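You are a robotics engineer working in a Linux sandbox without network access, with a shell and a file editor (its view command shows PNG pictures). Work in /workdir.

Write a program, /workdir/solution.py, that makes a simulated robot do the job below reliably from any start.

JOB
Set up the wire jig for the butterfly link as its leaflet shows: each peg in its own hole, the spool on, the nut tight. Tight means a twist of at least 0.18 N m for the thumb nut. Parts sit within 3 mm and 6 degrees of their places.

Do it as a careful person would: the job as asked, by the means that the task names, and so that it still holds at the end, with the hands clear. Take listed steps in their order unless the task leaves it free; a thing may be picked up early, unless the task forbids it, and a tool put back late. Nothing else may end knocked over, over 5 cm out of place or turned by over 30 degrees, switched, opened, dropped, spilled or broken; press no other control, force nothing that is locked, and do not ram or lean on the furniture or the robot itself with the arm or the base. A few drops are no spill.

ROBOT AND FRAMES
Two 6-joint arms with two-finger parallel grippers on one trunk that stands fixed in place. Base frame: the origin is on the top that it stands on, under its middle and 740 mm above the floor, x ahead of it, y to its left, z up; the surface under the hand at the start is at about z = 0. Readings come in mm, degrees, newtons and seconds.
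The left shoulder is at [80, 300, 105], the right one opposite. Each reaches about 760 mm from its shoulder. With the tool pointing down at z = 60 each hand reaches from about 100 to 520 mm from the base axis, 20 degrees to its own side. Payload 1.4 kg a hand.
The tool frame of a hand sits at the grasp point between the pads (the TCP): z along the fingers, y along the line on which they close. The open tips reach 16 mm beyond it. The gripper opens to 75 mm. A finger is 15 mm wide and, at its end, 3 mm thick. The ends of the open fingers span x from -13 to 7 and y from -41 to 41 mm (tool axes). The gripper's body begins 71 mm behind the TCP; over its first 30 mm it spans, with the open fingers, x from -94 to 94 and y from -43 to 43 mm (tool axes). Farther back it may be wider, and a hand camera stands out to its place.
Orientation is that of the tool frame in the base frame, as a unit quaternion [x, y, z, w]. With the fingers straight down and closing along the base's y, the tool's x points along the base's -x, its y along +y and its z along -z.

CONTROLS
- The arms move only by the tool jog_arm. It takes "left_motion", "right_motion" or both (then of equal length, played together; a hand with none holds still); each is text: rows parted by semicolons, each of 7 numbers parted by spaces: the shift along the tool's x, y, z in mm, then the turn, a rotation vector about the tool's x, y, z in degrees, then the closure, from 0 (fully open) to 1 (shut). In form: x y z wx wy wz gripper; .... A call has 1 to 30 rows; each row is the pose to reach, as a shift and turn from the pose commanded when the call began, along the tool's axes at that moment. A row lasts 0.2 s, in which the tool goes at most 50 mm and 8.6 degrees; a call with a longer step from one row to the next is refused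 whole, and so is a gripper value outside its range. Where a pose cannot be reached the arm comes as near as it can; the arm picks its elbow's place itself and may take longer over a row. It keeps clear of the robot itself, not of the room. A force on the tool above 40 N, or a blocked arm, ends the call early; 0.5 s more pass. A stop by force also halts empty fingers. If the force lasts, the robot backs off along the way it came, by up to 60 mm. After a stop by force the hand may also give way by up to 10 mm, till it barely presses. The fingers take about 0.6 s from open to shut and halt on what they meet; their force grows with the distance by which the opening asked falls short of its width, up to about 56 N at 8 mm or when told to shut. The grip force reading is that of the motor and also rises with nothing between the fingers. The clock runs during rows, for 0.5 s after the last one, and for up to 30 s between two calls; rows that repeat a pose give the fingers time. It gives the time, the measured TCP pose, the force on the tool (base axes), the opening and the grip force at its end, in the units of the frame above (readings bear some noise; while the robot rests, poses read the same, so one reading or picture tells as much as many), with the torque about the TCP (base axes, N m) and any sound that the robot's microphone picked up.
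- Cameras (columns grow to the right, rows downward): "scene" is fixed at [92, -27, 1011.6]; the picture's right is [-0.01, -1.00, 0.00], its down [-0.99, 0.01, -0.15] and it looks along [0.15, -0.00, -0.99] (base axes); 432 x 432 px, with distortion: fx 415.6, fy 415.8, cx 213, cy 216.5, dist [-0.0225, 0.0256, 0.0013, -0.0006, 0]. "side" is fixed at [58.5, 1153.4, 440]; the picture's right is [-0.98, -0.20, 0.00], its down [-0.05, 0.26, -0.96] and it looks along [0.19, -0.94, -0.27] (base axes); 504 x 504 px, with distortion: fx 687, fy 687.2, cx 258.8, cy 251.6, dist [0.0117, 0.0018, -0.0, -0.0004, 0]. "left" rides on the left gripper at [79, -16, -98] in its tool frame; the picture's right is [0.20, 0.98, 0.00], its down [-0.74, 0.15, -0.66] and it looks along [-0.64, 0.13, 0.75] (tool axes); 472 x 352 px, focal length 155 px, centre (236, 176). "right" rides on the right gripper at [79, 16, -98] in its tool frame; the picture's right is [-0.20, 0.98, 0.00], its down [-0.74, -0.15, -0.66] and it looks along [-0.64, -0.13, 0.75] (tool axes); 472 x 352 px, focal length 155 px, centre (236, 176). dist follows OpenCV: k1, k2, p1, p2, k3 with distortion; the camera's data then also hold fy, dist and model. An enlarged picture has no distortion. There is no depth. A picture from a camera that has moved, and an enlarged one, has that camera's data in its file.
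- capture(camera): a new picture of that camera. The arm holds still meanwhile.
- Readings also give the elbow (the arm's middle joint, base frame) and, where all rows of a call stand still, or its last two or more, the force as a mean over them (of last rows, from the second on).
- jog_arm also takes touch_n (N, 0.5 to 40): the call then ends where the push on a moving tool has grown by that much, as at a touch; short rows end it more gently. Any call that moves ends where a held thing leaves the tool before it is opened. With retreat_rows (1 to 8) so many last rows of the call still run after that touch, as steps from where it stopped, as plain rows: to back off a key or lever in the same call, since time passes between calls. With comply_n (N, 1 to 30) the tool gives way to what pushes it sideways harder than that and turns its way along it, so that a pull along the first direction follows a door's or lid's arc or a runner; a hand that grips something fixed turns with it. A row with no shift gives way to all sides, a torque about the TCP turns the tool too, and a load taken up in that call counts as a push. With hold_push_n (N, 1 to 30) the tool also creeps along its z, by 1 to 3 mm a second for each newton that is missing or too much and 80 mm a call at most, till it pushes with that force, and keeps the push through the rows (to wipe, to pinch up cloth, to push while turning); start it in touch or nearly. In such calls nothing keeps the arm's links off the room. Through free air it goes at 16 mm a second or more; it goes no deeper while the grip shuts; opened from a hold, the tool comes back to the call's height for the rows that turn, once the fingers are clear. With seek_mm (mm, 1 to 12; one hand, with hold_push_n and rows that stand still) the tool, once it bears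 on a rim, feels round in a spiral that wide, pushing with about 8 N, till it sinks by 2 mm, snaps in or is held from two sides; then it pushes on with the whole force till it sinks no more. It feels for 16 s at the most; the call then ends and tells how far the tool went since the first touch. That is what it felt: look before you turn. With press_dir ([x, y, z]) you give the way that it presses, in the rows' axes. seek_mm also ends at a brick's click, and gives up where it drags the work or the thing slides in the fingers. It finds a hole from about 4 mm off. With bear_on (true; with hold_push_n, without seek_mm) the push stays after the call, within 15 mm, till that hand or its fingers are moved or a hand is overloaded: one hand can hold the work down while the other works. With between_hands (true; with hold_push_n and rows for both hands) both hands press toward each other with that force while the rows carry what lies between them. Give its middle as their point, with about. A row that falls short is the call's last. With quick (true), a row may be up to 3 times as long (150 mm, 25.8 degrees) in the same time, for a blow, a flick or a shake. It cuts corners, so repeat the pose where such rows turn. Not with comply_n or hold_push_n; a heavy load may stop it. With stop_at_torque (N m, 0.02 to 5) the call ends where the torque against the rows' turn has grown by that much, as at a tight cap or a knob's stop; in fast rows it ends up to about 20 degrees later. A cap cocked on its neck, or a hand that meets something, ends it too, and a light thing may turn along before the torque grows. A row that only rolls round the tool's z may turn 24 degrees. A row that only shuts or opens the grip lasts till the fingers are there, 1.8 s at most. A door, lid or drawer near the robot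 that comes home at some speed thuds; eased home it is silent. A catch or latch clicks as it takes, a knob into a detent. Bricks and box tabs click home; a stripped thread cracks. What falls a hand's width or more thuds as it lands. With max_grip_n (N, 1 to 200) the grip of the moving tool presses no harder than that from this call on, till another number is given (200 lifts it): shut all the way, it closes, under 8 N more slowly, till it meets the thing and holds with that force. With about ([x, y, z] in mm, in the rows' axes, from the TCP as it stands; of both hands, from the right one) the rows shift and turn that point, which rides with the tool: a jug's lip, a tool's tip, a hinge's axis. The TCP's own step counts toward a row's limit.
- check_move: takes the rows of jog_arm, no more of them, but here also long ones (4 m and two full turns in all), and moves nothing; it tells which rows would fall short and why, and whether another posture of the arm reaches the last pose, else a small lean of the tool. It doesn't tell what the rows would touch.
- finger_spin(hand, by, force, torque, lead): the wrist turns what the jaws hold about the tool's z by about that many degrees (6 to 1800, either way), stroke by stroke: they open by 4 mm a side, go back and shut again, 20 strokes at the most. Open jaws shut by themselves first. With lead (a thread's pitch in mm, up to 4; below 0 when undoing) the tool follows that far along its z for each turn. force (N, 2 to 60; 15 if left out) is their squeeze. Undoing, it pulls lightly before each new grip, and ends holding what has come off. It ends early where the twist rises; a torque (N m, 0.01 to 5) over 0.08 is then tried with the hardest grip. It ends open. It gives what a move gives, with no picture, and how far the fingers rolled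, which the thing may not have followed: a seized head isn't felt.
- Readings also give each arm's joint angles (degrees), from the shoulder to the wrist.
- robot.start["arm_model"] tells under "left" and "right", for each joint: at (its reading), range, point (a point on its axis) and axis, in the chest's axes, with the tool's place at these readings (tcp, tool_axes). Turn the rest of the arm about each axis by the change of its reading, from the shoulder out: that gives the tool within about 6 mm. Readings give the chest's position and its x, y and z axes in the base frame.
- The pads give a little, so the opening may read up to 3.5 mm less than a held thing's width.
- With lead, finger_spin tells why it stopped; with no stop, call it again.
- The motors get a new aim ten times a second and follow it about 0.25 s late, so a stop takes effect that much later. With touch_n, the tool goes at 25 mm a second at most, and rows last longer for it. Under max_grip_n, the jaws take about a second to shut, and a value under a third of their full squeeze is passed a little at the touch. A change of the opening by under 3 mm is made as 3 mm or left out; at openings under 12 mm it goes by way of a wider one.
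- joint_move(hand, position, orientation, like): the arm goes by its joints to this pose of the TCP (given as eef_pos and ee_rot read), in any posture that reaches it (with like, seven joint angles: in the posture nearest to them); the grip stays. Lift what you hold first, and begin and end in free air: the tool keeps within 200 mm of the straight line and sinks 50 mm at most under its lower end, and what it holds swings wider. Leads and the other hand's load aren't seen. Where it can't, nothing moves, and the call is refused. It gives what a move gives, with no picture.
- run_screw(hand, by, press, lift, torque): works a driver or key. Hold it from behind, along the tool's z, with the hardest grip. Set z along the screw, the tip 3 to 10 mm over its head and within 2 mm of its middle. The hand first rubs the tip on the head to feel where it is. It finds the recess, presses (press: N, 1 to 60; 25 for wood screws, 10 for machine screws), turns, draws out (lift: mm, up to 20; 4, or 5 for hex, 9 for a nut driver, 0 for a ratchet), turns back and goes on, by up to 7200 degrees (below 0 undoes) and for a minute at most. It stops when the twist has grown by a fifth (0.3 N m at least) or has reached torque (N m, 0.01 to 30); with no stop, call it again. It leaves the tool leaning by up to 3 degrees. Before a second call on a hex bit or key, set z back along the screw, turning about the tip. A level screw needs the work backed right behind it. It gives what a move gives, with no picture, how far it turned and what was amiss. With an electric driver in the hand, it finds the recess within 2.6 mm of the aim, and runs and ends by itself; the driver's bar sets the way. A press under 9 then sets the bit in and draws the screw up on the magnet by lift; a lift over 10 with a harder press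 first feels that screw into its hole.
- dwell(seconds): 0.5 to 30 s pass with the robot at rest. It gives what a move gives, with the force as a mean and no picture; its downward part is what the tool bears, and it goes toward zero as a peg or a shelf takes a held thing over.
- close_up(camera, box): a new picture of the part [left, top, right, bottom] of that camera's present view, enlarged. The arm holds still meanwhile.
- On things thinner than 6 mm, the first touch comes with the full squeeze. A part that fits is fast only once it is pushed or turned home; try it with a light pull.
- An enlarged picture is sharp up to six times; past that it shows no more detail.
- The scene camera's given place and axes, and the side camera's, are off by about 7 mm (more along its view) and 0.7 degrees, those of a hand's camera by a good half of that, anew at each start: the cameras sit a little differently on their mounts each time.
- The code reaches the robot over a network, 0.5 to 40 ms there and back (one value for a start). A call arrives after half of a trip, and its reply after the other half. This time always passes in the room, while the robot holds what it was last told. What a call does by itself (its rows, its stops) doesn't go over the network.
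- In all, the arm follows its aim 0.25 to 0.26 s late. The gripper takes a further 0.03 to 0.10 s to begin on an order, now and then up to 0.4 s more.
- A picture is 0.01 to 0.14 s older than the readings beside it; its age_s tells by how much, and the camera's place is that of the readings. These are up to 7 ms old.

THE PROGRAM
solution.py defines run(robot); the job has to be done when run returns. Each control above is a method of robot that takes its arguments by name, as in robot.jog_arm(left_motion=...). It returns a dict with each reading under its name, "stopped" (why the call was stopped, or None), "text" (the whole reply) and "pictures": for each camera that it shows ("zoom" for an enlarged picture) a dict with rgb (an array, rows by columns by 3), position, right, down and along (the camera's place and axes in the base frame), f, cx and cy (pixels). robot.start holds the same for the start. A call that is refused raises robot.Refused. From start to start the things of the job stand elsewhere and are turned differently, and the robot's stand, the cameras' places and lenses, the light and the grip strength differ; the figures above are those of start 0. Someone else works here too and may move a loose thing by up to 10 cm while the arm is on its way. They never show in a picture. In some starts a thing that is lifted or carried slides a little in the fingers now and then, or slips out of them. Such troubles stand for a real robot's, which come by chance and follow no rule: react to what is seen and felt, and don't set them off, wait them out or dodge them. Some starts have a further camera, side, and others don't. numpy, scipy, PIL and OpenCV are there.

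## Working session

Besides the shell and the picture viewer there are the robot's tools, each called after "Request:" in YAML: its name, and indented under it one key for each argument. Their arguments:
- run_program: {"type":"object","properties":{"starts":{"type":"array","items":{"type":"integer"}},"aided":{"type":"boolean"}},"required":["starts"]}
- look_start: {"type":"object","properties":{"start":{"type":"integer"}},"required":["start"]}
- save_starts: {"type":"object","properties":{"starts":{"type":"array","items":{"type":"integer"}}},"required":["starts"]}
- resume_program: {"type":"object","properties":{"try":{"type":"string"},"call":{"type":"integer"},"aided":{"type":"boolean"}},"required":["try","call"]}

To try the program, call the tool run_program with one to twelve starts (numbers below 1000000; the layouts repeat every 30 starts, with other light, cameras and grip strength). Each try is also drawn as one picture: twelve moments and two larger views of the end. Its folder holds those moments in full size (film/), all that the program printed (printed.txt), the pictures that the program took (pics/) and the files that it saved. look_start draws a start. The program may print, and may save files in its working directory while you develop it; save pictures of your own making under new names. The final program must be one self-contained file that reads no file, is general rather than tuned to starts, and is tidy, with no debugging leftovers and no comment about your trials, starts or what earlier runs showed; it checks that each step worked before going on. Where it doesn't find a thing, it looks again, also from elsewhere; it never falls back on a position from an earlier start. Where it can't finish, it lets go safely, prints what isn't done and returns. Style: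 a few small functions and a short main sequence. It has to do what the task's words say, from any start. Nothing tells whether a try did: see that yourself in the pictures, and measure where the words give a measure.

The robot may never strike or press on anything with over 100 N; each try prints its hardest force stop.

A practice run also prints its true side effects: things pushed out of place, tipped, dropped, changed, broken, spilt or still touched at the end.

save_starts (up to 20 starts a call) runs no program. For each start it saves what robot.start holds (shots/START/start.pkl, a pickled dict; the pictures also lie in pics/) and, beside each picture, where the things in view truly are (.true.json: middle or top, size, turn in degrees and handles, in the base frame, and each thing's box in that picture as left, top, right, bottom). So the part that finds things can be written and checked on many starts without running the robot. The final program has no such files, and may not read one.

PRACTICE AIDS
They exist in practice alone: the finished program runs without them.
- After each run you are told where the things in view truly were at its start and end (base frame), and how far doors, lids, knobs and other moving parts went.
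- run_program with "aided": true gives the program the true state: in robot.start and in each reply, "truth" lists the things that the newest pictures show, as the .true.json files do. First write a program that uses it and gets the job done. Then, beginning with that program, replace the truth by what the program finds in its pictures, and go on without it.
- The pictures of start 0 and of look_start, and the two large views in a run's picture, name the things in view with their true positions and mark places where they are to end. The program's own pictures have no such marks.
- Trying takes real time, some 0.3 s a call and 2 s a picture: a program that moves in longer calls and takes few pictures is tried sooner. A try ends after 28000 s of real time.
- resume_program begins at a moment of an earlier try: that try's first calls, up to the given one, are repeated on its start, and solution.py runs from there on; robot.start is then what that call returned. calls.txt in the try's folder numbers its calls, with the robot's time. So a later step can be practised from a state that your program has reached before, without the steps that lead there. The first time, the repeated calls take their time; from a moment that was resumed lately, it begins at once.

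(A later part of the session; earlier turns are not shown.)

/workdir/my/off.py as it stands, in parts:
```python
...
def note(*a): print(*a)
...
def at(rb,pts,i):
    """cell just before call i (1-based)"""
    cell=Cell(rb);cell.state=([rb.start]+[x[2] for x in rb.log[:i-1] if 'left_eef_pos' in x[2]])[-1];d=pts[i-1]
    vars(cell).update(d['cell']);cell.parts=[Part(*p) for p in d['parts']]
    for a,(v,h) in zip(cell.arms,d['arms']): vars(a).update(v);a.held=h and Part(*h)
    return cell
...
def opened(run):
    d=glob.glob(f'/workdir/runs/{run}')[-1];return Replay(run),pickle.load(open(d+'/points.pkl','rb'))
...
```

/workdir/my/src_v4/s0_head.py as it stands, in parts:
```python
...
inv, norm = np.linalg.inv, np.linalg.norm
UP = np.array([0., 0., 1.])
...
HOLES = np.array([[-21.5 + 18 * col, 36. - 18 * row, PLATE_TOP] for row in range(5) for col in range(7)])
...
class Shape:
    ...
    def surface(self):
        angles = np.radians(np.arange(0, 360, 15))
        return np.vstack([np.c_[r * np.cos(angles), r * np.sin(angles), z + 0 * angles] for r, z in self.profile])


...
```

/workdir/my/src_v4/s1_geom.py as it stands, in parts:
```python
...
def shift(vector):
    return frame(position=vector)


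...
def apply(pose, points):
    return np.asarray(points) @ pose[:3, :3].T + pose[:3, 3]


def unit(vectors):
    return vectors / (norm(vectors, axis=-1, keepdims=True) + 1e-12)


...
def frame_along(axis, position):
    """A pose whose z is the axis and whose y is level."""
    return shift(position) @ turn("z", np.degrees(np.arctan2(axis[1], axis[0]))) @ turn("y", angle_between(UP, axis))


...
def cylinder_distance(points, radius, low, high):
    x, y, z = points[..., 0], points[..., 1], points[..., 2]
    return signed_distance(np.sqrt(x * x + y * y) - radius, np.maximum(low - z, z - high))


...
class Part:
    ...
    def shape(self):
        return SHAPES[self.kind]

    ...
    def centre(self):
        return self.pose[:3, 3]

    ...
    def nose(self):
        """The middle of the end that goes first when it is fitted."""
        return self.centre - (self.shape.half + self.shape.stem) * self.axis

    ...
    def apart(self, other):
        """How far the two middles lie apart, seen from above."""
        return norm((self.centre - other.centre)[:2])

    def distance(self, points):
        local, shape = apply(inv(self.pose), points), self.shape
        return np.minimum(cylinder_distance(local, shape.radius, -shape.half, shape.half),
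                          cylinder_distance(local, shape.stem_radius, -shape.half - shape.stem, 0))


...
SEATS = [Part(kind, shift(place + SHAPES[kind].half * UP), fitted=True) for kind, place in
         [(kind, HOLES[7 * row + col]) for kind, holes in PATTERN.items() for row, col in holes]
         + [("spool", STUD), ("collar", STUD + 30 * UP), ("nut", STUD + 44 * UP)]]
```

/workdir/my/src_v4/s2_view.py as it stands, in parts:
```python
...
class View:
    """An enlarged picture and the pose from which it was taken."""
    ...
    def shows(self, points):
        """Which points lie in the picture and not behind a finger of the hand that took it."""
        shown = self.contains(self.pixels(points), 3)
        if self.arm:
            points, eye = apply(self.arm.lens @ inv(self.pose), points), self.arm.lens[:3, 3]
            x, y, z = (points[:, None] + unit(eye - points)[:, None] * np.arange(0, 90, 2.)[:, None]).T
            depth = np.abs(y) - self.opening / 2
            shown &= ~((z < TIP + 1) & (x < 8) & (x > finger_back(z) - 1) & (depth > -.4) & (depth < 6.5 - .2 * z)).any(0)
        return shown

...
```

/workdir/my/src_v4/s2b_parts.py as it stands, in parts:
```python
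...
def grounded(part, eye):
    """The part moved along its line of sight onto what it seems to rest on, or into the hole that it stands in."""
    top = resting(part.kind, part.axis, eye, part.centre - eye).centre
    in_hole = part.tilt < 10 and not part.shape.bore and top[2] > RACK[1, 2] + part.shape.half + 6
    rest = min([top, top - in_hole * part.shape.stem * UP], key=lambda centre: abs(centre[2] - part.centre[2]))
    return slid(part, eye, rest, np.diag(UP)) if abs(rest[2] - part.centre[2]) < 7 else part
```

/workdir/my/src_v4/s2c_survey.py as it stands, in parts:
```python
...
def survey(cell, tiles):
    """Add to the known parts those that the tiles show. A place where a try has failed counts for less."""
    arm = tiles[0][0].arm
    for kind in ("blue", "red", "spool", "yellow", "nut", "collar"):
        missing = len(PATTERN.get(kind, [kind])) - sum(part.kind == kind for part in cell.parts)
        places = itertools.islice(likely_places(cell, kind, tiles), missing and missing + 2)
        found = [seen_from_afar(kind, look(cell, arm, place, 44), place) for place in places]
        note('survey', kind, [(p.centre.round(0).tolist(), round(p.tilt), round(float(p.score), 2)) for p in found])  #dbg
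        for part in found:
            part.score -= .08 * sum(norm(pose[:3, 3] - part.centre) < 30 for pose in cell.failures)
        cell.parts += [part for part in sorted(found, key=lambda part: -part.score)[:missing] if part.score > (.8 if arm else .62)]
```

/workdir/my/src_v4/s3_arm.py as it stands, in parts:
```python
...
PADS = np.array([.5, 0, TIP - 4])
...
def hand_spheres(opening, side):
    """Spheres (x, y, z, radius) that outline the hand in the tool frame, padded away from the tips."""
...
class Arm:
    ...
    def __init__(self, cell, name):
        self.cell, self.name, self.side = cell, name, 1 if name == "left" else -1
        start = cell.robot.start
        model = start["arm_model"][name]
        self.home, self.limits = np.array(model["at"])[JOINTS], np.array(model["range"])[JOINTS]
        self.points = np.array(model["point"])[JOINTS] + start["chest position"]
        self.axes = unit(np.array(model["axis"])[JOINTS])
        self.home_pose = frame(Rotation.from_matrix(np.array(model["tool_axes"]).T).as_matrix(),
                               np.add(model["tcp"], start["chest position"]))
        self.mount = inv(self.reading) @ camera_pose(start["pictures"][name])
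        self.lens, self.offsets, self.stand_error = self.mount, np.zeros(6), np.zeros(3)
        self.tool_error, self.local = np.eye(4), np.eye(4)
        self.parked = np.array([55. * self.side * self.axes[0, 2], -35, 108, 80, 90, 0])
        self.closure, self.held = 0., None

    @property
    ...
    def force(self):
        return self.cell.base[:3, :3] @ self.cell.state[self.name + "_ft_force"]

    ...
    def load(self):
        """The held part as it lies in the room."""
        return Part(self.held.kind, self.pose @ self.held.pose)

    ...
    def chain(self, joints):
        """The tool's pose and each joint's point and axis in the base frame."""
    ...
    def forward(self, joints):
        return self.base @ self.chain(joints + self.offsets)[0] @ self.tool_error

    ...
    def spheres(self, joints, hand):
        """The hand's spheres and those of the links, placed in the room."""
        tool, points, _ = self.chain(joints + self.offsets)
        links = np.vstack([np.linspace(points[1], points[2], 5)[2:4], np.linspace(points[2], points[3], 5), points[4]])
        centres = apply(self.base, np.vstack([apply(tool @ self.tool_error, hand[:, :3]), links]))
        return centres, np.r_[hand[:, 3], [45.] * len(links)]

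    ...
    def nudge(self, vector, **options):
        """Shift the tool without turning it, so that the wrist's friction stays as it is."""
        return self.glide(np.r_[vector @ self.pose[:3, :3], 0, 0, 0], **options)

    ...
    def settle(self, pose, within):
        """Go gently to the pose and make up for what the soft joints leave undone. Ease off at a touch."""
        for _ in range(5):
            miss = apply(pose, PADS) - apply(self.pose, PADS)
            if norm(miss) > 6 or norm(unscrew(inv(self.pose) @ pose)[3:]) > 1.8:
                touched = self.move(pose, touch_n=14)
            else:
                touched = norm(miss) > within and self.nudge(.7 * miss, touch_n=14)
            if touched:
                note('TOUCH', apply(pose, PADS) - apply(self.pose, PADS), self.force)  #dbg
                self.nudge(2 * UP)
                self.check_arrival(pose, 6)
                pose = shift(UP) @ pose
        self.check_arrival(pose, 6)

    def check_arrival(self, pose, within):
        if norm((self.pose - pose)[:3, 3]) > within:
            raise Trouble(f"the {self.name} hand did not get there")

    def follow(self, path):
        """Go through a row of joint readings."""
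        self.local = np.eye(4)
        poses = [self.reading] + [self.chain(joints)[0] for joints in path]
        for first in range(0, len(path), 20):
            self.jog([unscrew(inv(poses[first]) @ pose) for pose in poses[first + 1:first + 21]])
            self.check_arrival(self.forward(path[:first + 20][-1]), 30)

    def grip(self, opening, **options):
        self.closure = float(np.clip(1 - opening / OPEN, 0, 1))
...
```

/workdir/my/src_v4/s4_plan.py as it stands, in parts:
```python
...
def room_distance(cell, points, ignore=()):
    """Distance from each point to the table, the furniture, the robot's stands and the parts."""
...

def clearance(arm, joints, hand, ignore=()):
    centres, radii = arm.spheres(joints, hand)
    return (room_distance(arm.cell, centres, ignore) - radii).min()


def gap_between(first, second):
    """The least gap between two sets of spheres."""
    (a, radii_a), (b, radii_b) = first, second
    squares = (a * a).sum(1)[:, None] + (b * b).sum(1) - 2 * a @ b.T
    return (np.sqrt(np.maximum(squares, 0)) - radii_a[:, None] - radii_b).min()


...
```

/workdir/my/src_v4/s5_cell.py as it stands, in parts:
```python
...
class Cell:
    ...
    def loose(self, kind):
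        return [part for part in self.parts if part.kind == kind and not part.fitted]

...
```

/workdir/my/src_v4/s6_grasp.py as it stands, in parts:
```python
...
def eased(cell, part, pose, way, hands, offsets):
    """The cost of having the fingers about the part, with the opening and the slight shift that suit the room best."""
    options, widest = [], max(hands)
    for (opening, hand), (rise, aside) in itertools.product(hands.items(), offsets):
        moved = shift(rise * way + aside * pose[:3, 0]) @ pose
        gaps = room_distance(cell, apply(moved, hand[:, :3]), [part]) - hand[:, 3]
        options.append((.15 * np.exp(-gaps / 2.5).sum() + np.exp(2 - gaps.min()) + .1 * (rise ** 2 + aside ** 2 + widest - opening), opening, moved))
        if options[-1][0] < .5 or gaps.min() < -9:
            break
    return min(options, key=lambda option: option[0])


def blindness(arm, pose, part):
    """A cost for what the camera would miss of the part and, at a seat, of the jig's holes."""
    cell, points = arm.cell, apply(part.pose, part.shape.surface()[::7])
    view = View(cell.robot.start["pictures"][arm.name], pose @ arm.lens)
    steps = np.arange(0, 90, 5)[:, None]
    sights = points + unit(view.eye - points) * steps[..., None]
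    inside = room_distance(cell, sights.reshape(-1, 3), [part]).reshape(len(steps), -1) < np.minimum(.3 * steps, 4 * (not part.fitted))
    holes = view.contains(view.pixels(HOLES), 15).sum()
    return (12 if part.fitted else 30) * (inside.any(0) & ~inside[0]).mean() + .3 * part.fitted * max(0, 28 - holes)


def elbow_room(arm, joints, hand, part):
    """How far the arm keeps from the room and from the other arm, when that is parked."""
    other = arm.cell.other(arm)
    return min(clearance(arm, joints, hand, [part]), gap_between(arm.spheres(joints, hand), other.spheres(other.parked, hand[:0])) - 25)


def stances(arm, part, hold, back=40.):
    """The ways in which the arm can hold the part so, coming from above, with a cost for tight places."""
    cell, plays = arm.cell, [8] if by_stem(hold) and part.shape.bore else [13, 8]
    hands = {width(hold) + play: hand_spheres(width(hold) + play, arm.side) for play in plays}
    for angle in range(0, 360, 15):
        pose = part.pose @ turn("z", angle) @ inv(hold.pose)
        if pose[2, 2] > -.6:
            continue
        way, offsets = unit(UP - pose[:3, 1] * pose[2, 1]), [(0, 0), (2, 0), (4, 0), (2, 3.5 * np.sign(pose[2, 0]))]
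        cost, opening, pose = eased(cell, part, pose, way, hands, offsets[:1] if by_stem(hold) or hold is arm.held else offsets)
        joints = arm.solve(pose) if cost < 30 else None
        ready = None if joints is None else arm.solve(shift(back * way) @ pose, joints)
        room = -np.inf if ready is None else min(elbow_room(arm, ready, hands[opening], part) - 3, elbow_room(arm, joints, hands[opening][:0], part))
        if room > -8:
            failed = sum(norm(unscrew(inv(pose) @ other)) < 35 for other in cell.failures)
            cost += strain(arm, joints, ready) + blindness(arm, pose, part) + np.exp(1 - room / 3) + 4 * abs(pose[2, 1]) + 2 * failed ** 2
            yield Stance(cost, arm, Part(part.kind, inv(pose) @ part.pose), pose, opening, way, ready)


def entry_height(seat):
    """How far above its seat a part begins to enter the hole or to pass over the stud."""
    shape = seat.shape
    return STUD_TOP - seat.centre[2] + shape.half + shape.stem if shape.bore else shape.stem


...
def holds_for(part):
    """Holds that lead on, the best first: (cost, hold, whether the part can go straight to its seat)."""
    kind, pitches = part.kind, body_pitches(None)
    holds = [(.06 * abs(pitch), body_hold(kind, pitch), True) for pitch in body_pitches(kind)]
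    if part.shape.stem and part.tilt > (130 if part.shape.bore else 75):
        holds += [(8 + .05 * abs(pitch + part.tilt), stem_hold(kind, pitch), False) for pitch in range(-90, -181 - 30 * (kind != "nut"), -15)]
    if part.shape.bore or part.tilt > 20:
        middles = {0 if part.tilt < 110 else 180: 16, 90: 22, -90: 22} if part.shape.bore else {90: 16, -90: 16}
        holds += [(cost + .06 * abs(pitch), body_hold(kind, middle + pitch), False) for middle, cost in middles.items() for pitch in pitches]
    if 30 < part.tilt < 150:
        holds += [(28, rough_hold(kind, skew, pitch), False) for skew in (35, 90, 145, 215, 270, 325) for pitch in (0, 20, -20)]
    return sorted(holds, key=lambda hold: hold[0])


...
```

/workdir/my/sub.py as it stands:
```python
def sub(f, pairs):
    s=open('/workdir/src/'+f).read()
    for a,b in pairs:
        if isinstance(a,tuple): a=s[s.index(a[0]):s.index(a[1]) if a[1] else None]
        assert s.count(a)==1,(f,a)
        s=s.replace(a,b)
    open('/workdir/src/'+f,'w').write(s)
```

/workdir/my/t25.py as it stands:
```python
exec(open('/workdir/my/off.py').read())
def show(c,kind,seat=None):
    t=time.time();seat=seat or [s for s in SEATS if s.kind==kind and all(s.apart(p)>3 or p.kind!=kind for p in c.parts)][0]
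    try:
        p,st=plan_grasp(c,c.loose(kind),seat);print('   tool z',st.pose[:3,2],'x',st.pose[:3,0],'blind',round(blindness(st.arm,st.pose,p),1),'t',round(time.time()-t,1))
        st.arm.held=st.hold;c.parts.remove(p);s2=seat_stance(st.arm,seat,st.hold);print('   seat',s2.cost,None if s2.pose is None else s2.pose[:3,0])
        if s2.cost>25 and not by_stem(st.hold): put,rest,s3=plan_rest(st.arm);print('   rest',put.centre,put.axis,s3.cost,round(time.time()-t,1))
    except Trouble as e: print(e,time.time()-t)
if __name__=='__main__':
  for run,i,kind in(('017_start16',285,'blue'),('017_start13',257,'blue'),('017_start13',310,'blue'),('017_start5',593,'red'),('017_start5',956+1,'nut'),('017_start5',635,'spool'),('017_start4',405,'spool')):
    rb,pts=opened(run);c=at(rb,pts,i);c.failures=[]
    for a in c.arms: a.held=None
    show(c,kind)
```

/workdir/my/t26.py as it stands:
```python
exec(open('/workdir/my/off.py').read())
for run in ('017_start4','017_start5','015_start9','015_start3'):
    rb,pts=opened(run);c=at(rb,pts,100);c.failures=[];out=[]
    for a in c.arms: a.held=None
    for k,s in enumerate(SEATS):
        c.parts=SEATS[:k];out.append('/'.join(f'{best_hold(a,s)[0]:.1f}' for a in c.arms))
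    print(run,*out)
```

```bash
cd /workdir; ls shots | tr '\n' ' '; ls runs | tr '\n' ' '; cat my/tab.py; cat my/calls.py; df -h /workdir | tail -1
```

```text
0 1 10 11 12 13 14 15 16 17 18 19 2 3 4 5 6 7 8 9 002_start1 003_start0 004_start0 005_start0 005_start6 006_start0 006_start13 006_start7 007_start0 008_start13 008_start4 009_start13 009_start4 010_start1 010_start10 010_start12 010_start14 010_start16 010_start17 010_start3 010_start30 010_start5 010_start9 011_start0 011_start7 012_start0 013_start0 013_start7 014_start0 015_start0 015_start1 015_start2 015_start3 015_start5 015_start6 015_start7 015_start9 016_start7 017_start13 017_start16 017_start4 017_start5 018_start12 018_start13 018_start16 018_start17 018_start4 018_start5 import json,glob,pickle,sys
for s in range(int(sys.argv[1]),int(sys.argv[2])):
    th={}
    for f in glob.glob(f'shots/{s}/pics/*.true.json'):
        for t in json.load(open(f))['things']:
            th[(t['name'],tuple(t.get('centre',[])))]=t
    d=pickle.load(open(f'shots/{s}/start.pkl','rb'))
    print('==',s,d['left_eef_pos'],d['right_eef_pos'],list(d['pictures']))
    out=[]
    for k in sorted(th):
        t=th[k]
        if 'cone' in t['name'] or 'shirt' in t['name']: continue
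        n=t['name'].replace('small ','').replace('medium ','').replace('large ','').replace(' peg','').replace('copper wire ','')
        c=[int(x) for x in t['centre']]
        ex=''
        if t.get('tilt',0): ex=f" TILT{t['tilt']} yaw{t['yaw']:.0f}"
        if n in('wire jig','white basket') or 'board' in n or 'leaf' in n: ex+=f" yaw{t['yaw']:.0f} {t['size']}"
        out.append(f"{n}{c}{ex}")
    print('; '.join(out))
# calls.py run a b
exec(open('/workdir/my/off.py').read())
import re
rb=Replay(sys.argv[1])
for a,b in zip(sys.argv[2::2],sys.argv[3::2]):
  for i in range(int(a),int(b)+1):
    nm,k,r=rb.log[i-1]
    if nm=='jog_arm' and not isinstance(r,str):
        h='left' if 'left_motion' in k else 'right'
        ex=re.findall(r'\(row[^)]*\)',r['text'])
        print(i,h[0],np.array(k[h+'_motion'].split(';')[-1].split(),float).round(1).tolist(),r[h+'_eef_pos'],[round(x) for x in r[h+'_joint angles']],'F',r[h+'_ft_force'],r[h+'_moment'],r[h+'_opening'],*ex[:1],'STOP' if r['stopped'] else '')
/dev/vda        252G  9.1G   73G  12% /
```

```bash
cd /workdir && grep -h -E " survey " runs/018_start5/notes.txt | head -6 | cut -c1-260; grep -h -E " plan " runs/018_start*/notes.txt | cut -c1-150 | awk 'NR<=75'
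```

```text
55 survey blue [([-100.0, 143.0, 30.0], 0, 1.33), ([83.0, -122.0, 20.0], 15, 1.13), ([117.0, -122.0, 20.0], 15, 1.14), ([232.0, -144.0, 7.0], 90, 0.99), ([278.0, 71.0, 20.0], 0, 0.23)]
59 survey red [([-124.0, 183.0, 30.0], 0, 1.31), ([278.0, 69.0, 20.0], 15, 1.07), ([317.0, -76.0, 16.0], 45, 0.46), ([62.0, 183.0, 23.0], 45, 0.4)]
62 survey spool [([-211.0, 73.0, 25.0], 0, 1.43), ([215.0, -291.0, 21.0], 15, 0.15), ([-322.0, -70.0, 15.0], 0, 0.19)]
66 survey yellow [([60.0, 181.0, 30.0], 0, 1.34), ([313.0, -75.0, 20.0], 0, 1.25), ([-150.0, 2.0, 26.0], 45, 0.5), ([-244.0, -123.0, 20.0], 0, 0.53)]
69 survey nut [([-151.0, 2.0, 20.0], 0, 0.49), ([-243.0, -124.0, 10.0], 0, 0.82), ([-343.0, 72.0, 13.0], 90, 0.05)]
72 survey collar [([-149.0, 2.0, 14.0], 0, 1.74), ([-385.0, 127.0, 16.0], 75, 0.37), ([54.0, -219.0, 15.0], 60, 0.52)]
69 plan blue [ 128.74 -120.46   20.  ] 0 right cost 1.02 0.02 hold [ 0.5  0.  12. ] [-0.  0. -1.] open 26.86 [ 45.77  -0.65 117.22  64.81  92.38   2.4
114 plan blue [  35.92 -101.77   20.  ] 0 left cost 1.26 0.20 hold [ 0.5  0.  12. ] [-0. -0. -1.] open 26.86 [68.52 34.06 71.12 71.45 87.29  3.27]
169 plan blue [  2.49 113.42  30.  ] 0 left cost 1.17 0.63 hold [ 0.5  0.  12. ] [-0. -0. -1.] open 26.86 [ 33.55  32.98  70.53  73.32  87.91 103.3 ]
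210 plan blue [285.99  -9.34  20.  ] 0 right cost 1.12 0.59 hold [ 0.5 -0.  12. ] [-0.  0. -1.] open 26.86 [ -2.09   7.05 109.04  65.63  92.44  89.61]
257 plan yellow [265.39 -82.85  30.  ] 0 right cost 1.40 0.03 hold [ 0.5 -0.  12. ] [-0.17  0.   -0.98] open 38.74 [  8.97 -10.22 122.68  58.94  91.52
260 plan yellow [110.74 103.55  30.  ] 0 right cost 1.47 0.10 hold [ 0.5  0.  12. ] [-0.17  0.   -0.98] open 38.74 [ 32.34  36.11  65.67  69.76  90.35
299 plan yellow [270.43 -76.53  20.  ] 0 right cost 1.40 0.37 hold [ 0.5 -0.  12. ] [-0. -0. -1.] open 38.74 [ 13.11   0.28 116.31  64.74  92.38 -30.2
339 plan red [242.61 160.49  30.  ] 0 right cost 1.67 0.38 hold [ 0.5  0.  12. ] [-0.17  0.   -0.98] open 32.80 [14.15 46.86 47.47 77.05 92.44  0.84]
384 plan red [ -9.19 186.18  30.  ] 0 left cost 1.76 0.47 hold [ 0.5  0.  12. ] [-0.17 -0.   -0.98] open 32.80 [ 31.49  48.79  43.17  76.17  82.15 -33
437 plan spool [-197.94   57.29   25.  ] 0 left cost 1.91 0.05 hold [ 0.5  0.  12. ] [-0.  0. -1.] open 63.00 [ 19.89   5.68 108.18  62.77  87.27  -0.
489 plan collar [ -83.21 -103.81    4.5 ] 0 left cost 7.46 3.39 hold [ 0.5  0.  16. ] [-0.  0. -1.] open 43.00 [ 57.72   1.9  116.08  58.65  87.74  67
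492 plan collar [ -82.47 -109.81    9.5 ] 21 left cost 6.16 1.00 hold [ 0.5 -0.  12. ] [ 0.17 -0.   -0.98] open 43.00 [ 66.25  -0.96 117.59  58.55  98
520 plan collar [-125.    95.    14.5] 0 left cost 6.38 2.30 hold [ 0.5  0.  16. ] [-0.  0. -1.] open 43.00 [26.21 21.71 89.78 65.12 87.31  5.96]
565 plan nut [-223.23 -100.38   11.5 ] 30 left cost 3.43 1.96 hold [ 1.47  0.   13.75] [-0.  0. -1.] open 39.40 [ 79.8  -30.93 139.57  69.93 117.73  7
72 plan blue [105.64 -78.61  30.  ] 0 right cost 0.99 0.15 hold [ 0.5 -0.  12. ] [-0. -0. -1.] open 26.86 [55.17 13.32 98.7  64.33 89.53  5.2 ]
118 plan blue [-24.67 104.28  30.  ] 0 left cost 1.33 0.04 hold [ 0.5  0.  12. ] [-0.17  0.   -0.98] open 26.86 [32.46 28.81 77.02 62.99 88.99 -6.4 ]
166 plan blue [298.7  -11.54  19.5 ] 15 right cost 1.36 0.25 hold [ 0.5  0.  12. ] [-0.  0. -1.] open 26.86 [ 12.51  -6.5  121.39  49.34  98.27  36.61
171 plan blue [300.57 -16.15  20.  ] 0 right cost 1.16 0.06 hold [ 0.5  0.  12. ] [-0.  0. -1.] open 26.86 [ 10.9    6.15 109.48  60.82  89.61   5.92]
217 plan blue [118.79 -41.15  25.5 ] 45 left cost 9.45 6.29 hold [ 4.52 -0.   13.93] [ 0.5   0.   -0.87] open 26.86 [ 60.62  31.31  73.8   58.95  86.9
259 plan blue [-215.  110.   17.] 90 left cost 9.72 1.19 hold [18.42 -0.   12.5 ] [ 1.  0. -0.] open 19.00 [  7.19  24.94  86.4   67.4   89.97 -16.75]
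334 plan yellow [303.62 -52.98  20.  ] 0 right cost 1.36 0.05 hold [ 0.5  0.  12. ] [-0.  0. -1.] open 38.74 [ 10.8   -1.92 117.85  60.42  89.53   5.8
375 plan yellow [-109.09  184.64   30.  ] 0 left cost 1.66 0.31 hold [ 0.5  0.  12. ] [-0.17 -0.   -0.98] open 38.74 [ 17.6   35.16  67.04  70.09  82.
420 plan red [73.56 72.76 19.  ] 180 right cost 9.34 0.78 hold [ 1.    0.   27.42] [0. 0. 1.] open 19.00 [ 48.66  32.87  70.14  73.15  89.38 -91.32]
454 plan red [112.13 114.58  19.  ] 180 right cost 9.21 0.65 hold [ 1.   -0.   27.42] [0. 0. 1.] open 19.00 [ 41.02  35.08  66.64  74.44  89.36 -98.82
526 plan red [292.72  60.61  10.  ] 90 right cost 17.62 1.02 hold [ 0.5  0.  12. ] [ 0.98 -0.   -0.17] open 32.80 [ 13.55  13.07 102.59  56.69  80.2  
559 plan red [ 70. 110.  20.] 90 right cost 10.71 2.01 hold [18.42  0.   12.5 ] [ 1.  0. -0.] open 19.00 [ 50.96  37.64  67.68  60.12  99.99 -44.89]
627 plan spool [-160.28   65.62   25.  ] 0 left cost 1.69 0.08 hold [ 0.5  0.  12. ] [-0. -0. -1.] open 63.00 [15.32 15.59 97.4  65.81 89.99  6.24]
672 plan collar [-266.75   65.16    8.  ] 15 left cost 5.38 1.29 hold [-0.02  0.   13.93] [-0.  0. -1.] open 43.00 [-22.97   7.04 115.34  60.87  75.53
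716 plan nut [-169.83  -86.93   19.5 ] 0 left cost 1.88 0.46 hold [ 0.5  0.  12. ] [-0.  0. -1.] open 39.40 [ 44.75 -16.82 130.49  65.03  89.93 -39.32
71 plan blue [  58.54 -110.59   20.  ] 0 right cost 0.63 0.07 hold [ 0.5  0.  12. ] [-0. -0. -1.] open 26.86 [ 65.28   2.4  113.47  62.58  90.93   4.3
118 plan blue [204.79 158.45  30.  ] 0 right cost 1.10 0.56 hold [ 0.5  0.  12. ] [-0.  0. -1.] open 26.86 [13.34 31.86 72.55 74.22 90.66 87.38]
163 plan blue [236.15 -81.58  17.  ] 90 right cost 9.82 1.28 hold [18.42  0.   12.5 ] [ 1.  0. -0.] open 19.00 [ 15.94  -7.24 123.28  62.4   90.93  -0
224 plan blue [ 142.57 -150.36    7.  ] 90 right cost 10.11 1.56 hold [18.42  0.   12.5 ] [ 1. -0. -0.] open 19.00 [ 34.16 -28.82 140.13  67.33  90.7 
299 plan blue [320.1    7.44  10.  ] 165 right cost 12.13 1.56 hold [-1.75  0.   25.48] [-0.26  0.    0.97] open 14.00 [  0.57  10.27 104.06  64.76  9
304 plan blue [322.5    0.53   7.  ] 90 right cost 15.10 6.03 hold [18.42  0.   12.5 ] [ 1. -0. -0.] open 14.00 [ 11.01  13.97 105.32  73.81  92.02 -9
372 plan blue [325.23   7.69   7.  ] 90 right cost 16.63 7.55 hold [18.42  0.   12.5 ] [ 1. -0. -0.] open 14.00 [   8.64   -3.8   122.54   59.42   90.
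375 plan blue [329.23   2.93   8.  ] 82 right cost 37.47 28.01 hold [18.42 -0.   12.5 ] [ 1. -0. -0.] open 14.00 [  16.02    9.07  113.19   68.52  101
451 plan yellow [332.31 -19.43  20.  ] 0 right cost 0.83 0.05 hold [ 0.5 -0.  12. ] [-0. -0. -1.] open 38.74 [ -5.93   5.65 109.97  62.79  90.93  -6.8
495 plan yellow [ 34.42 187.09  30.  ] 0 left cost 1.46 0.13 hold [ 0.5 -0.  12. ] [-0.17 -0.   -0.98] open 38.74 [ 39.76  47.82  44.    72.66  86.   
549 plan red [261.65 152.36  30.  ] 0 right cost 1.07 0.48 hold [ 0.5  0.  12. ] [-0.  0. -1.] open 32.80 [ 5.36 31.44 73.22 73.99 90.69 79.4 ]
594 plan red [148.68 172.03  30.  ] 0 right cost 1.64 0.81 hold [ 0.5 -0.  12. ] [-0. -0. -1.] open 32.80 [  32.03   34.96   67.66   75.53   90.67 -10
643 plan spool [-112.24  110.52   25.  ] 0 left cost 2.06 0.07 hold [ 0.5  0.  12. ] [-0. -0. -1.] open 63.00 [33.66 16.95 94.15 62.61 89.69  4.52]
695 plan collar [-114.15  -88.66   14.5 ] 0 left cost 5.54 1.93 hold [ 0.5 -0.  14. ] [-0.  0. -1.] open 43.00 [ 82.39  -1.98 117.71  58.15  89.63 -36
740 plan nut [-262.    -62.63   12.  ] 45 left cost 27.53 4.33 hold [-1.25  0.   15.6 ] [ 0.94 -0.   -0.34] open 39.40 [ 44.98  -2.6  130.29  73.59  8
743 plan nut [-269.29  -65.96   12.5 ] 50 left cost 26.69 4.09 hold [-1.52  0.   15.45] [ 0.98  0.   -0.17] open 39.40 [ 68.85  -2.01 131.54  74.3   9
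770 plan nut [-262.42  -62.34   12.  ] 45 left cost 29.51 6.31 hold [-1.25  0.   15.6 ] [ 0.94 -0.   -0.34] open 39.40 [ 44.88  -2.64 130.33  73.59  8
773 plan nut [-269.43  -65.65   12.5 ] 50 left cost 29.57 6.97 hold [-1.51  0.   15.46] [ 0.98 -0.   -0.17] open 39.40 [ 68.85  -2.12 131.58  74.28  9
802 plan nut [-262.42  -62.34   12.  ] 45 left cost 35.51 12.31 hold [-1.25  0.   15.6 ] [ 0.94 -0.   -0.34] open 39.40 [ 44.89  -2.65 130.34  73.59  
805 plan nut [-269.41  -65.92   12.5 ] 50 left cost 36.43 13.83 hold [-1.52  0.   15.46] [ 0.98  0.   -0.17] open 39.40 [ 68.97  -2.12 131.59  74.28  
834 plan nut [-262.42  -62.34   12.  ] 45 left cost 45.51 22.31 hold [-1.25  0.   15.6 ] [ 0.94 -0.   -0.34] open 39.40 [ 44.89  -2.65 130.34  73.59  
837 plan nut [-269.33  -65.65   12.5 ] 50 left cost 37.92 9.92 hold [-3.96  0.   13.76] [ 0.77  0.57 -0.28] open 33.76 [ 43.71  -4.14 132.48  74.02  8
888 plan nut [-77.21 120.29  23.  ] 90 left cost 22.38 0.38 hold [ 0.5  0.  12. ] [-1.  0.  0.] open 39.40 [31.49 20.84 89.37 63.4  89.85 47.36]
918 plan nut [-125.   110.    19.5] 0 left cost 1.99 0.44 hold [ 0.5  0.  12. ] [-0. -0. -1.] open 39.40 [32.29 15.07 97.85 60.79 89.69  3.16]
69 plan blue [ 59.64 -88.55  30.  ] 0 right cost 0.58 0.03 hold [ 0.5 -0.  12. ] [-0. -0. -1.] open 26.86 [ 59.25   9.24 103.98  65.73  87.58   3.94]
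106 plan blue [133.72 -84.77  30.  ] 0 right cost 0.93 0.04 hold [ 0.5  0.  12. ] [-0.  0. -1.] open 26.86 [ 45.44  -0.93 114.96  64.93  87.58   5.13]
144 plan blue [ -6.55 159.48  30.  ] 0 left cost 1.17 0.61 hold [ 0.5  0.  12. ] [-0. -0. -1.] open 26.86 [ 28.73  33.97  68.57  73.75  87.55 100.49]
193 plan blue [119.19 -12.27  19.  ] 75 right cost 30.76 14.76 hold [-0.54 -0.   15.86] [ 1.  0. -0.] open 21.86 [ 24.16  -4.73 124.28  53.98  73.73 1
197 plan blue [118.02 -14.77  18.56] 65 right cost 27.68 11.08 hold [-0.51  0.   15.87] [ 0.98 -0.   -0.17] open 21.86 [ 24.    -2.14 121.77  55.96  7
229 plan blue [-20. 110.  17.] 90 left cost 10.99 2.43 hold [18.42 -0.   12.5 ] [ 1. -0. -0.] open 14.00 [39.67 41.89 58.41 76.15 87.56 -8.57]
310 plan yellow [284.48 -79.11  20.  ] 0 right cost 1.27 0.21 hold [ 0.5 -0.  12. ] [-0.  0. -1.] open 38.74 [  5.28  -8.01 123.78  63.19  87.56  -5.0
352 plan yellow [ 37.4  105.37  30.  ] 0 right cost 1.36 0.02 hold [ 0.5  0.  12. ] [-0.17  0.   -0.98] open 38.74 [42.08 37.   63.99 67.97 87.78  1.7
385 plan yellow [ 99.8  120.53  23.  ] 90 right cost 11.35 1.40 hold [18.63 -0.   16.7 ] [0.97 0.   0.26] open 19.00 [ 47.33  42.99  60.35  81.3  101.
460 plan red [158.43  26.49  45.  ] 0 right cost 0.63 0.03 hold [ 0.5 -0.  12. ] [-0. -0. -1.] open 32.80 [29.9  17.6  90.11 71.24 87.58  4.61]
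465 plan red [273.68 139.94  20.  ] 0 right cost 1.15 0.55 hold [ 0.5 -0.  12. ] [-0. -0. -1.] open 32.80 [ 14.28  35.82  68.98  74.22  87.52 -56.01]
506 plan red [161.07  27.09  34.  ] 0 right cost 1.37 0.56 hold [ 0.5 -0.  12. ] [-0. -0. -1.] open 32.80 [29.51 17.82 92.34 68.81 87.69  4.37]
547 plan spool [133.61 145.98  25.  ] 0 right cost 2.71 0.07 hold [ 0.5  0.  12. ] [-0.34 -0.   -0.94] open 63.00 [28.35 25.45 83.92 49.6  88.42  2.92
590 plan collar [-242.43  156.79   14.5 ] 0 left cost 6.23 2.18 hold [ 0.5  0.  14. ] [-0. -0. -1.] open 43.00 [ -4.09  13.16 101.19  62.01  87.52  52
595 plan collar [-242.1   150.48   14.5 ] 0 left cost 6.19 2.14 hold [ 0.5  0.  14. ] [-0. -0. -1.] open 43.00 [ -2.45  13.72 100.51  62.28  87.58  39
640 plan nut [-186.44  -54.77   19.5 ] 0 left cost 2.04 0.55 hold [ 0.5  0.  12. ] [-0.  0. -1.] open 39.40 [ 40.31 -15.96 128.84  63.52  87.53  22.04
70 plan blue [ -23.26 -108.52   20.  ] 0 right cost 0.59 0.05 hold [ 0.5  0.  12. ] [-0.  0. -1.] open 26.86 [ 71.93   4.16 112.42  64.05  88.58   1.3
109 plan blue [132.66 -69.77  30.  ] 0 right cost 0.73 0.07 hold [ 0.5  0.  12. ] [-0. -0. -1.] open 26.86 [ 32.17   3.66 110.63  66.35  88.57   6.61]
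155 plan blue [ 189.27 -126.32   19.5 ] 15 right cost 0.99 0.40 hold [ 0.5  0.  12. ] [-0. -0. -1.] open 26.86 [ 16.8  -16.99 130.05  61.82 102.31  65
158 plan blue [ 188.79 -128.17   20.  ] 0 right cost 0.63 0.03 hold [ 0.5  0.  12. ] [-0. -0. -1.] open 26.86 [ 14.48  -5.17 121.66  64.17  88.62   3.
201 plan blue [ 86.6  110.98  30.  ] 0 right cost 1.27 0.02 hold [ 0.5 -0.  12. ] [-0.17  0.   -0.98] open 26.86 [42.15 34.36 68.7  67.59 89.1   1.55]
247 plan yellow [-105.52  133.82   30.  ] 0 left cost 0.64 0.02 hold [ 0.5  0.  12. ] [-0. -0. -1.] open 38.74 [ 37.66   4.72 109.22  63.99  88.7    1
```

```bash
cd /workdir && cat > /tmp/e.py <<'EOF'
exec(open('/workdir/my/sub.py').read())
sub('s3_arm.py',[
('''        self.closure, self.held = 0., None
''','''        self.closure, self.held, self.idle_force = 0., None, 0.
'''),
(('''            if touched:
                note('TOUCH''','''    def check_arrival'''),'''            if touched or self.force[2] > self.idle_force + 7:
                note('TOUCH', apply(pose, PADS) - apply(self.pose, PADS), self.force, self.idle_force)  #dbg
                self.nudge(2 * UP)
                self.check_arrival(pose, 6)
                pose = shift(max(1, (self.pose - pose)[2, 3]) * UP) @ pose
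        self.check_arrival(pose, 6)

'''),
('''            self.check_arrival(self.forward(path[:first + 20][-1]), 30)
''','''            self.check_arrival(self.forward(path[:first + 20][-1]), 30)
        self.idle_force = self.force[2]
'''),
(('''def clearance(''','''def gap_between'''),'''def clearance(arm, joints, hand, ignore=()):
    """How far the arm keeps from the room and the trunk, and its hand from its own upper arm."""
    centres, radii = arm.spheres(joints, hand)
    shoulder, elbow = apply(arm.base, arm.chain(joints + arm.offsets)[1][1:3])
    upper_arm = cylinder_distance(apply(inv(frame_along(elbow - shoulder, shoulder)), centres), 32, 0, norm(elbow - shoulder))
    upper_arm[len(hand):] = np.inf
    trunk = cylinder_distance(apply(inv(arm.cell.base), centres), 45, 0, 300)
    return (np.min([room_distance(arm.cell, centres, ignore), upper_arm, trunk], axis=0) - radii).min()


'''),
])
sub('s2_view.py',[
('''            x, y, z = (points[:, None] + unit(eye - points)[:, None] * np.arange(0, 90, 2.)[:, None]).T
''','''            x, y, z = (points[:, None] + (eye - points)[:, None] * np.linspace(0, .7, 45)[:, None]).T
''')])
sub('s2b_parts.py',[
('''if abs(rest[2] - part.centre[2]) < 7 else part''','''if -7 < rest[2] - part.centre[2] < 14 else part''')])
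sub('s2c_survey.py',[
('''A place where a try has failed counts for less."""''','''From afar, a place where a try has failed counts for less."""'''),
('''            part.score -= .08 * sum(''','''            part.score -= 0 if arm else .08 * sum(''')])
sub('s6_grasp.py',[
('''np.exp(2 - gaps.min())''','''np.exp(2.7 - gaps.min())'''),
(('''def blindness(''','''def elbow_room'''),'''def hand_view(arm, pose):
    """The view that the hand's camera would have at that pose."""
    return View(arm.cell.robot.start["pictures"][arm.name], pose @ arm.lens, arm)


def holes_in_sight(arm, pose, seat):
    """How many of the jig's holes show past the fingers, the pegs and the part, as that comes down to its seat."""
    above = shift((entry_height(seat) + 7) * UP)
    view = hand_view(arm, above @ pose)
    view.opening = 2 * seat.shape.radius
    sights = HOLES + (view.eye - HOLES) * np.linspace(0, .6, 20)[:, None, None]
    screens = [Part(seat.kind, above @ seat.pose)] + [part for part in arm.cell.parts if part.fitted]
    return (view.shows(HOLES) & np.all([part.distance(sights) > 3 for part in screens], axis=(0, 1))).sum()


def blindness(arm, pose, part):
    """A cost for what the camera would miss of the part and, at a seat, of the jig's holes."""
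    points, steps = apply(part.pose, part.shape.surface()[::7]), np.arange(0, 90, 5)[:, None]
    sights = points + unit(apply(pose, arm.lens[:3, 3]) - points) * steps[..., None]
    inside = room_distance(arm.cell, sights.reshape(-1, 3), [part]).reshape(len(steps), -1) < np.minimum(.3 * steps, 4 * (not part.fitted))
    hidden = (inside.any(0) & ~inside[0]).mean()
    return 12 * hidden + .5 * max(0, 18 - holes_in_sight(arm, pose, part)) if part.fitted else 30 * hidden


'''),
('''elbow_room(arm, joints, hands[opening][:0], part))''','''elbow_room(arm, joints, hands[opening][hands[opening][:, 2] < -70], part))'''),
('''holds += [(8 + .05 * abs(pitch + part.tilt), stem_hold''','''holds += [(8 + (.3 if part.shape.bore else .05) * abs(pitch + part.tilt), stem_hold'''),
])
EOF
python3 /tmp/e.py; cat > my/t27.py <<'EOF'
exec(open('/workdir/my/off.py').read())
import re
# predicted vs actual hole counts
for run in ('018_start5','018_start12','018_start17','018_start4'):
    rb,pts=opened(run);out=[]
    for i,n in rb.notes:
        if n.startswith('jig ') and not n.startswith('jig moved'):
            c=at(rb,pts,i);a=c.arms[rb.log[i-1][1]['camera']=='right']
            if not a.held: continue
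            seat=min([s for s in SEATS if s.kind==a.held.kind],key=lambda s:s.apart(a.load))
            h=a.load.nose[2]-seat.nose[2]-entry_height(seat)
            if 8<h<14: out.append(f"{seat.kind[0]}{n.split()[1]}/{holes_in_sight(a,shift(-(h+entry_height(seat))*UP)@a.pose,seat)}")
    print(run,*out)
    a=c.arms[0];print(clearance(a,a.parked,hand_spheres(75,a.side)))
EOF
python3 my/t27.py
```

```text
Traceback (most recent call last):
  File "/tmp/e.py", line 2, in <module>
    sub('s3_arm.py',[
    ~~~^^^^^^^^^^^^^^
  File "<string>", line 4, in sub
ValueError: substring not found
Traceback (most recent call last):
  File "/workdir/my/t27.py", line 12, in <module>
    if 8<h<14: out.append(f"{seat.kind[0]}{n.split()[1]}/{holes_in_sight(a,shift(-(h+entry_height(seat))*UP)@a.pose,seat)}")
                                                          ^^^^^^^^^^^^^^
NameError: name 'holes_in_sight' is not defined
```

```bash
cd /workdir && sed -n 5,7p /tmp/e.py; grep -n "if touched" -A2 src/s3_arm.py | cat -A | cut -c1-100; diff -r src my/src_v4
```

```text
'''),
(('''            if touched:
                note('TOUCH''','''    def check_arrival'''),'''            if touched or self.force[2] > self.idle_force + 7:
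188:            if touched:$
189-                note('TOUCH', apply(pose, PADS) - apply(self.pose, PADS), self.force)  #dbg$
190-                self.nudge(2 * UP)$
```

```bash
cd /workdir && cat > my/sub.py <<'EOF'
def sub(f, pairs):
    s=open('/workdir/src/'+f).read()
    for a,b in pairs:
        if isinstance(a,tuple):
            assert a[0] in s and (not a[1] or a[1] in s),(f,a)
            a=s[s.index(a[0]):s.index(a[1]) if a[1] else None]
        assert s.count(a)==1,(f,a)
        s=s.replace(a,b)
    open('/workdir/src/'+f,'w').write(s)
EOF
python3 /tmp/e.py 2>&1 | tail -1; grep -n "def clearance" src/*.py
```

```text
AssertionError: ('s3_arm.py', ('def clearance(', 'def gap_between'))
src/s4_plan.py:31:def clearance(arm, joints, hand, ignore=()):
```

```bash
cd /workdir && python3 - <<'EOF'
s=open('/tmp/e.py').read()
s=s.replace("(('''def clearance(","])\nsub('s4_plan.py',[\n(('''def clearance(")
open('/tmp/e.py','w').write(s)
EOF
python3 /tmp/e.py && python3 my/t27.py
```

```text
018_start5 b30/30 b34/33 b25/24 b25/25 y28/27 y21/18 r19/16 r13/9 s22/19 c11/10
32.33679428338948
018_start12 b29/27 b32/31 b21/19 b23/23 y27/27 y24/21 r20/14 r19/14 s19/15 c8/8 n14/19
33.21798434280424
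018_start17 b28/27 b32/33 b16/13 b21/20 y28/26 y23/20 r20/15 r13/11 s19/14 c12/12 n22/19
28.276906409951323
018_start4 b32/29 b34/33 b29/27 b28/26 y20/20 y26/22 r17/16 r14/11 s5/4 s20/17
30.28596375335539
```

```bash
cd /workdir && cat > my/t28.py <<'EOF'
exec(open('/workdir/my/t25.py').read().replace("__name__=='__main__'","0"))
for run,i,kind in(('018_start4',578,'collar'),('018_start16',744,'nut'),('018_start16',305,'blue'),('018_start4',None,'spool'),('018_start5',None,'nut'),('018_start12',None,'nut')):
    rb,pts=opened(run)
    if i is None: i=[j for j,n in rb.notes if n.startswith('plan '+kind)][:2][-1]+1
    c=at(rb,pts,i);c.failures=[]
    for a in c.arms: a.held=None
    print(run,i,[apply(inv(c.base),p.centre) for p in c.loose(kind)])
    show(c,kind)
EOF
python3 my/t28.py; time python3 my/t26.py
```

```text
018_start4 578 [array([138.84, 250.52,  13.  ])]
no way to take the collar 4.124833345413208
018_start16 744 [array([125.74, 239.75,  12.5 ])]
plan nut [-269.29  -65.96   12.5 ] 50 left cost 45.82969566281943 17.829695662819432 hold [-3.96 -0.   13.76] [ 0.77  0.57 -0.28] open 33.755364310956914 [ 43.61  -4.18 132.52  74.02  87.16  13.76]
   tool z [-0.38 -0.3  -0.88] x [-0.61 -0.63  0.48] blind 0.0 t 0.9
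   seat inf None
   rest [-80. 110.  22.] [-0.61  0.35  0.71] 2.6964354763529306 3.9
018_start16 305 [array([ 330.35, -319.51,    7.  ])]
plan blue [322.5    0.53   7.  ] 90 right cost 16.50000359866388 7.374601114107282 hold [18.42  0.   12.5 ] [ 1. -0. -0.] open 19.0 [  9.84  -2.57 121.38  59.35  90.66 -98.59]
   tool z [-0. -0. -1.] x [ 1.    0.04 -0.  ] blind 5.4 t 5.1
   seat inf None
018_start4 452 [array([174.25, 193.1 ,  25.  ])]
plan spool [-194.38   98.95   25.  ] 0 left cost 2.350350505459032 0.1679010591329479 hold [ 0.5 -0.  12. ] [-0.  0. -1.] open 63.0 [ 39.18 -16.6  129.35  65.15  88.69  18.06]
   tool z [-0.  0. -1.] x [-0.87 -0.5   0.  ] blind 0.0 t 1.6
   seat 2.18244944632607 [-0. -1. -0.]
018_start5 669 [array([-8.3 , 82.08,  4.5 ])]
plan nut [-241.32 -125.84    4.5 ] 180 left cost 20.836206677629576 4.236206677629573 hold [-0.2   0.   15.94] [-0.17  0.    0.98] open 39.4 [124.34 -12.86 133.31  61.1   99.28 -93.66]
   tool z [ 0.17  0.04 -0.98] x [0.95 0.26 0.18] blind 0.0 t 1.2
   seat inf None
   rest [-65.  110.   14.5] [ 0.  0. -1.] 1.2919434835781687 2.8
018_start12 566 [array([145.52, 199.05,  11.5 ])]
plan nut [-223.23 -100.38   11.5 ] 30 left cost 3.6423557067467605 2.166758507009904 hold [ 1.47  0.   13.75] [-0.  0. -1.] open 39.4 [ 79.8  -30.93 139.57  69.93 117.73  74.89]
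   tool z [ 0.    0.5  -0.87] x [-0.26 -0.84 -0.48] blind 0.0 t 0.3
   seat 1.4125133731404271 [-0. -1. -0.]
017_start4 1.0/0.6 0.9/0.7 0.7/0.6 1.3/0.6 0.7/0.7 1.3/0.8 0.9/1.0 1.8/1.2 2.2/2.6 5.3/5.4 1.8/2.4
017_start5 1.3/0.6 1.3/0.6 1.1/0.7 2.0/0.6 1.3/0.7 1.8/0.8 1.5/1.0 1.6/1.2 2.2/2.2 5.3/5.0 2.0/1.7
015_start9 0.6/1.5 0.6/2.0 0.6/2.0 0.6/1.1 0.7/2.1 0.7/1.3 1.1/1.8 1.1/1.6 1.7/7.8 4.7/11.9 1.3/inf
015_start3 2.0/0.6 2.0/0.6 1.3/0.7 2.0/0.6 1.4/0.7 2.0/0.7 2.0/0.9 2.6/1.7 2.6/2.6 5.7/5.4 2.4/2.2
real	1m22.130s
user	1m21.386s
sys	0m0.775s
```

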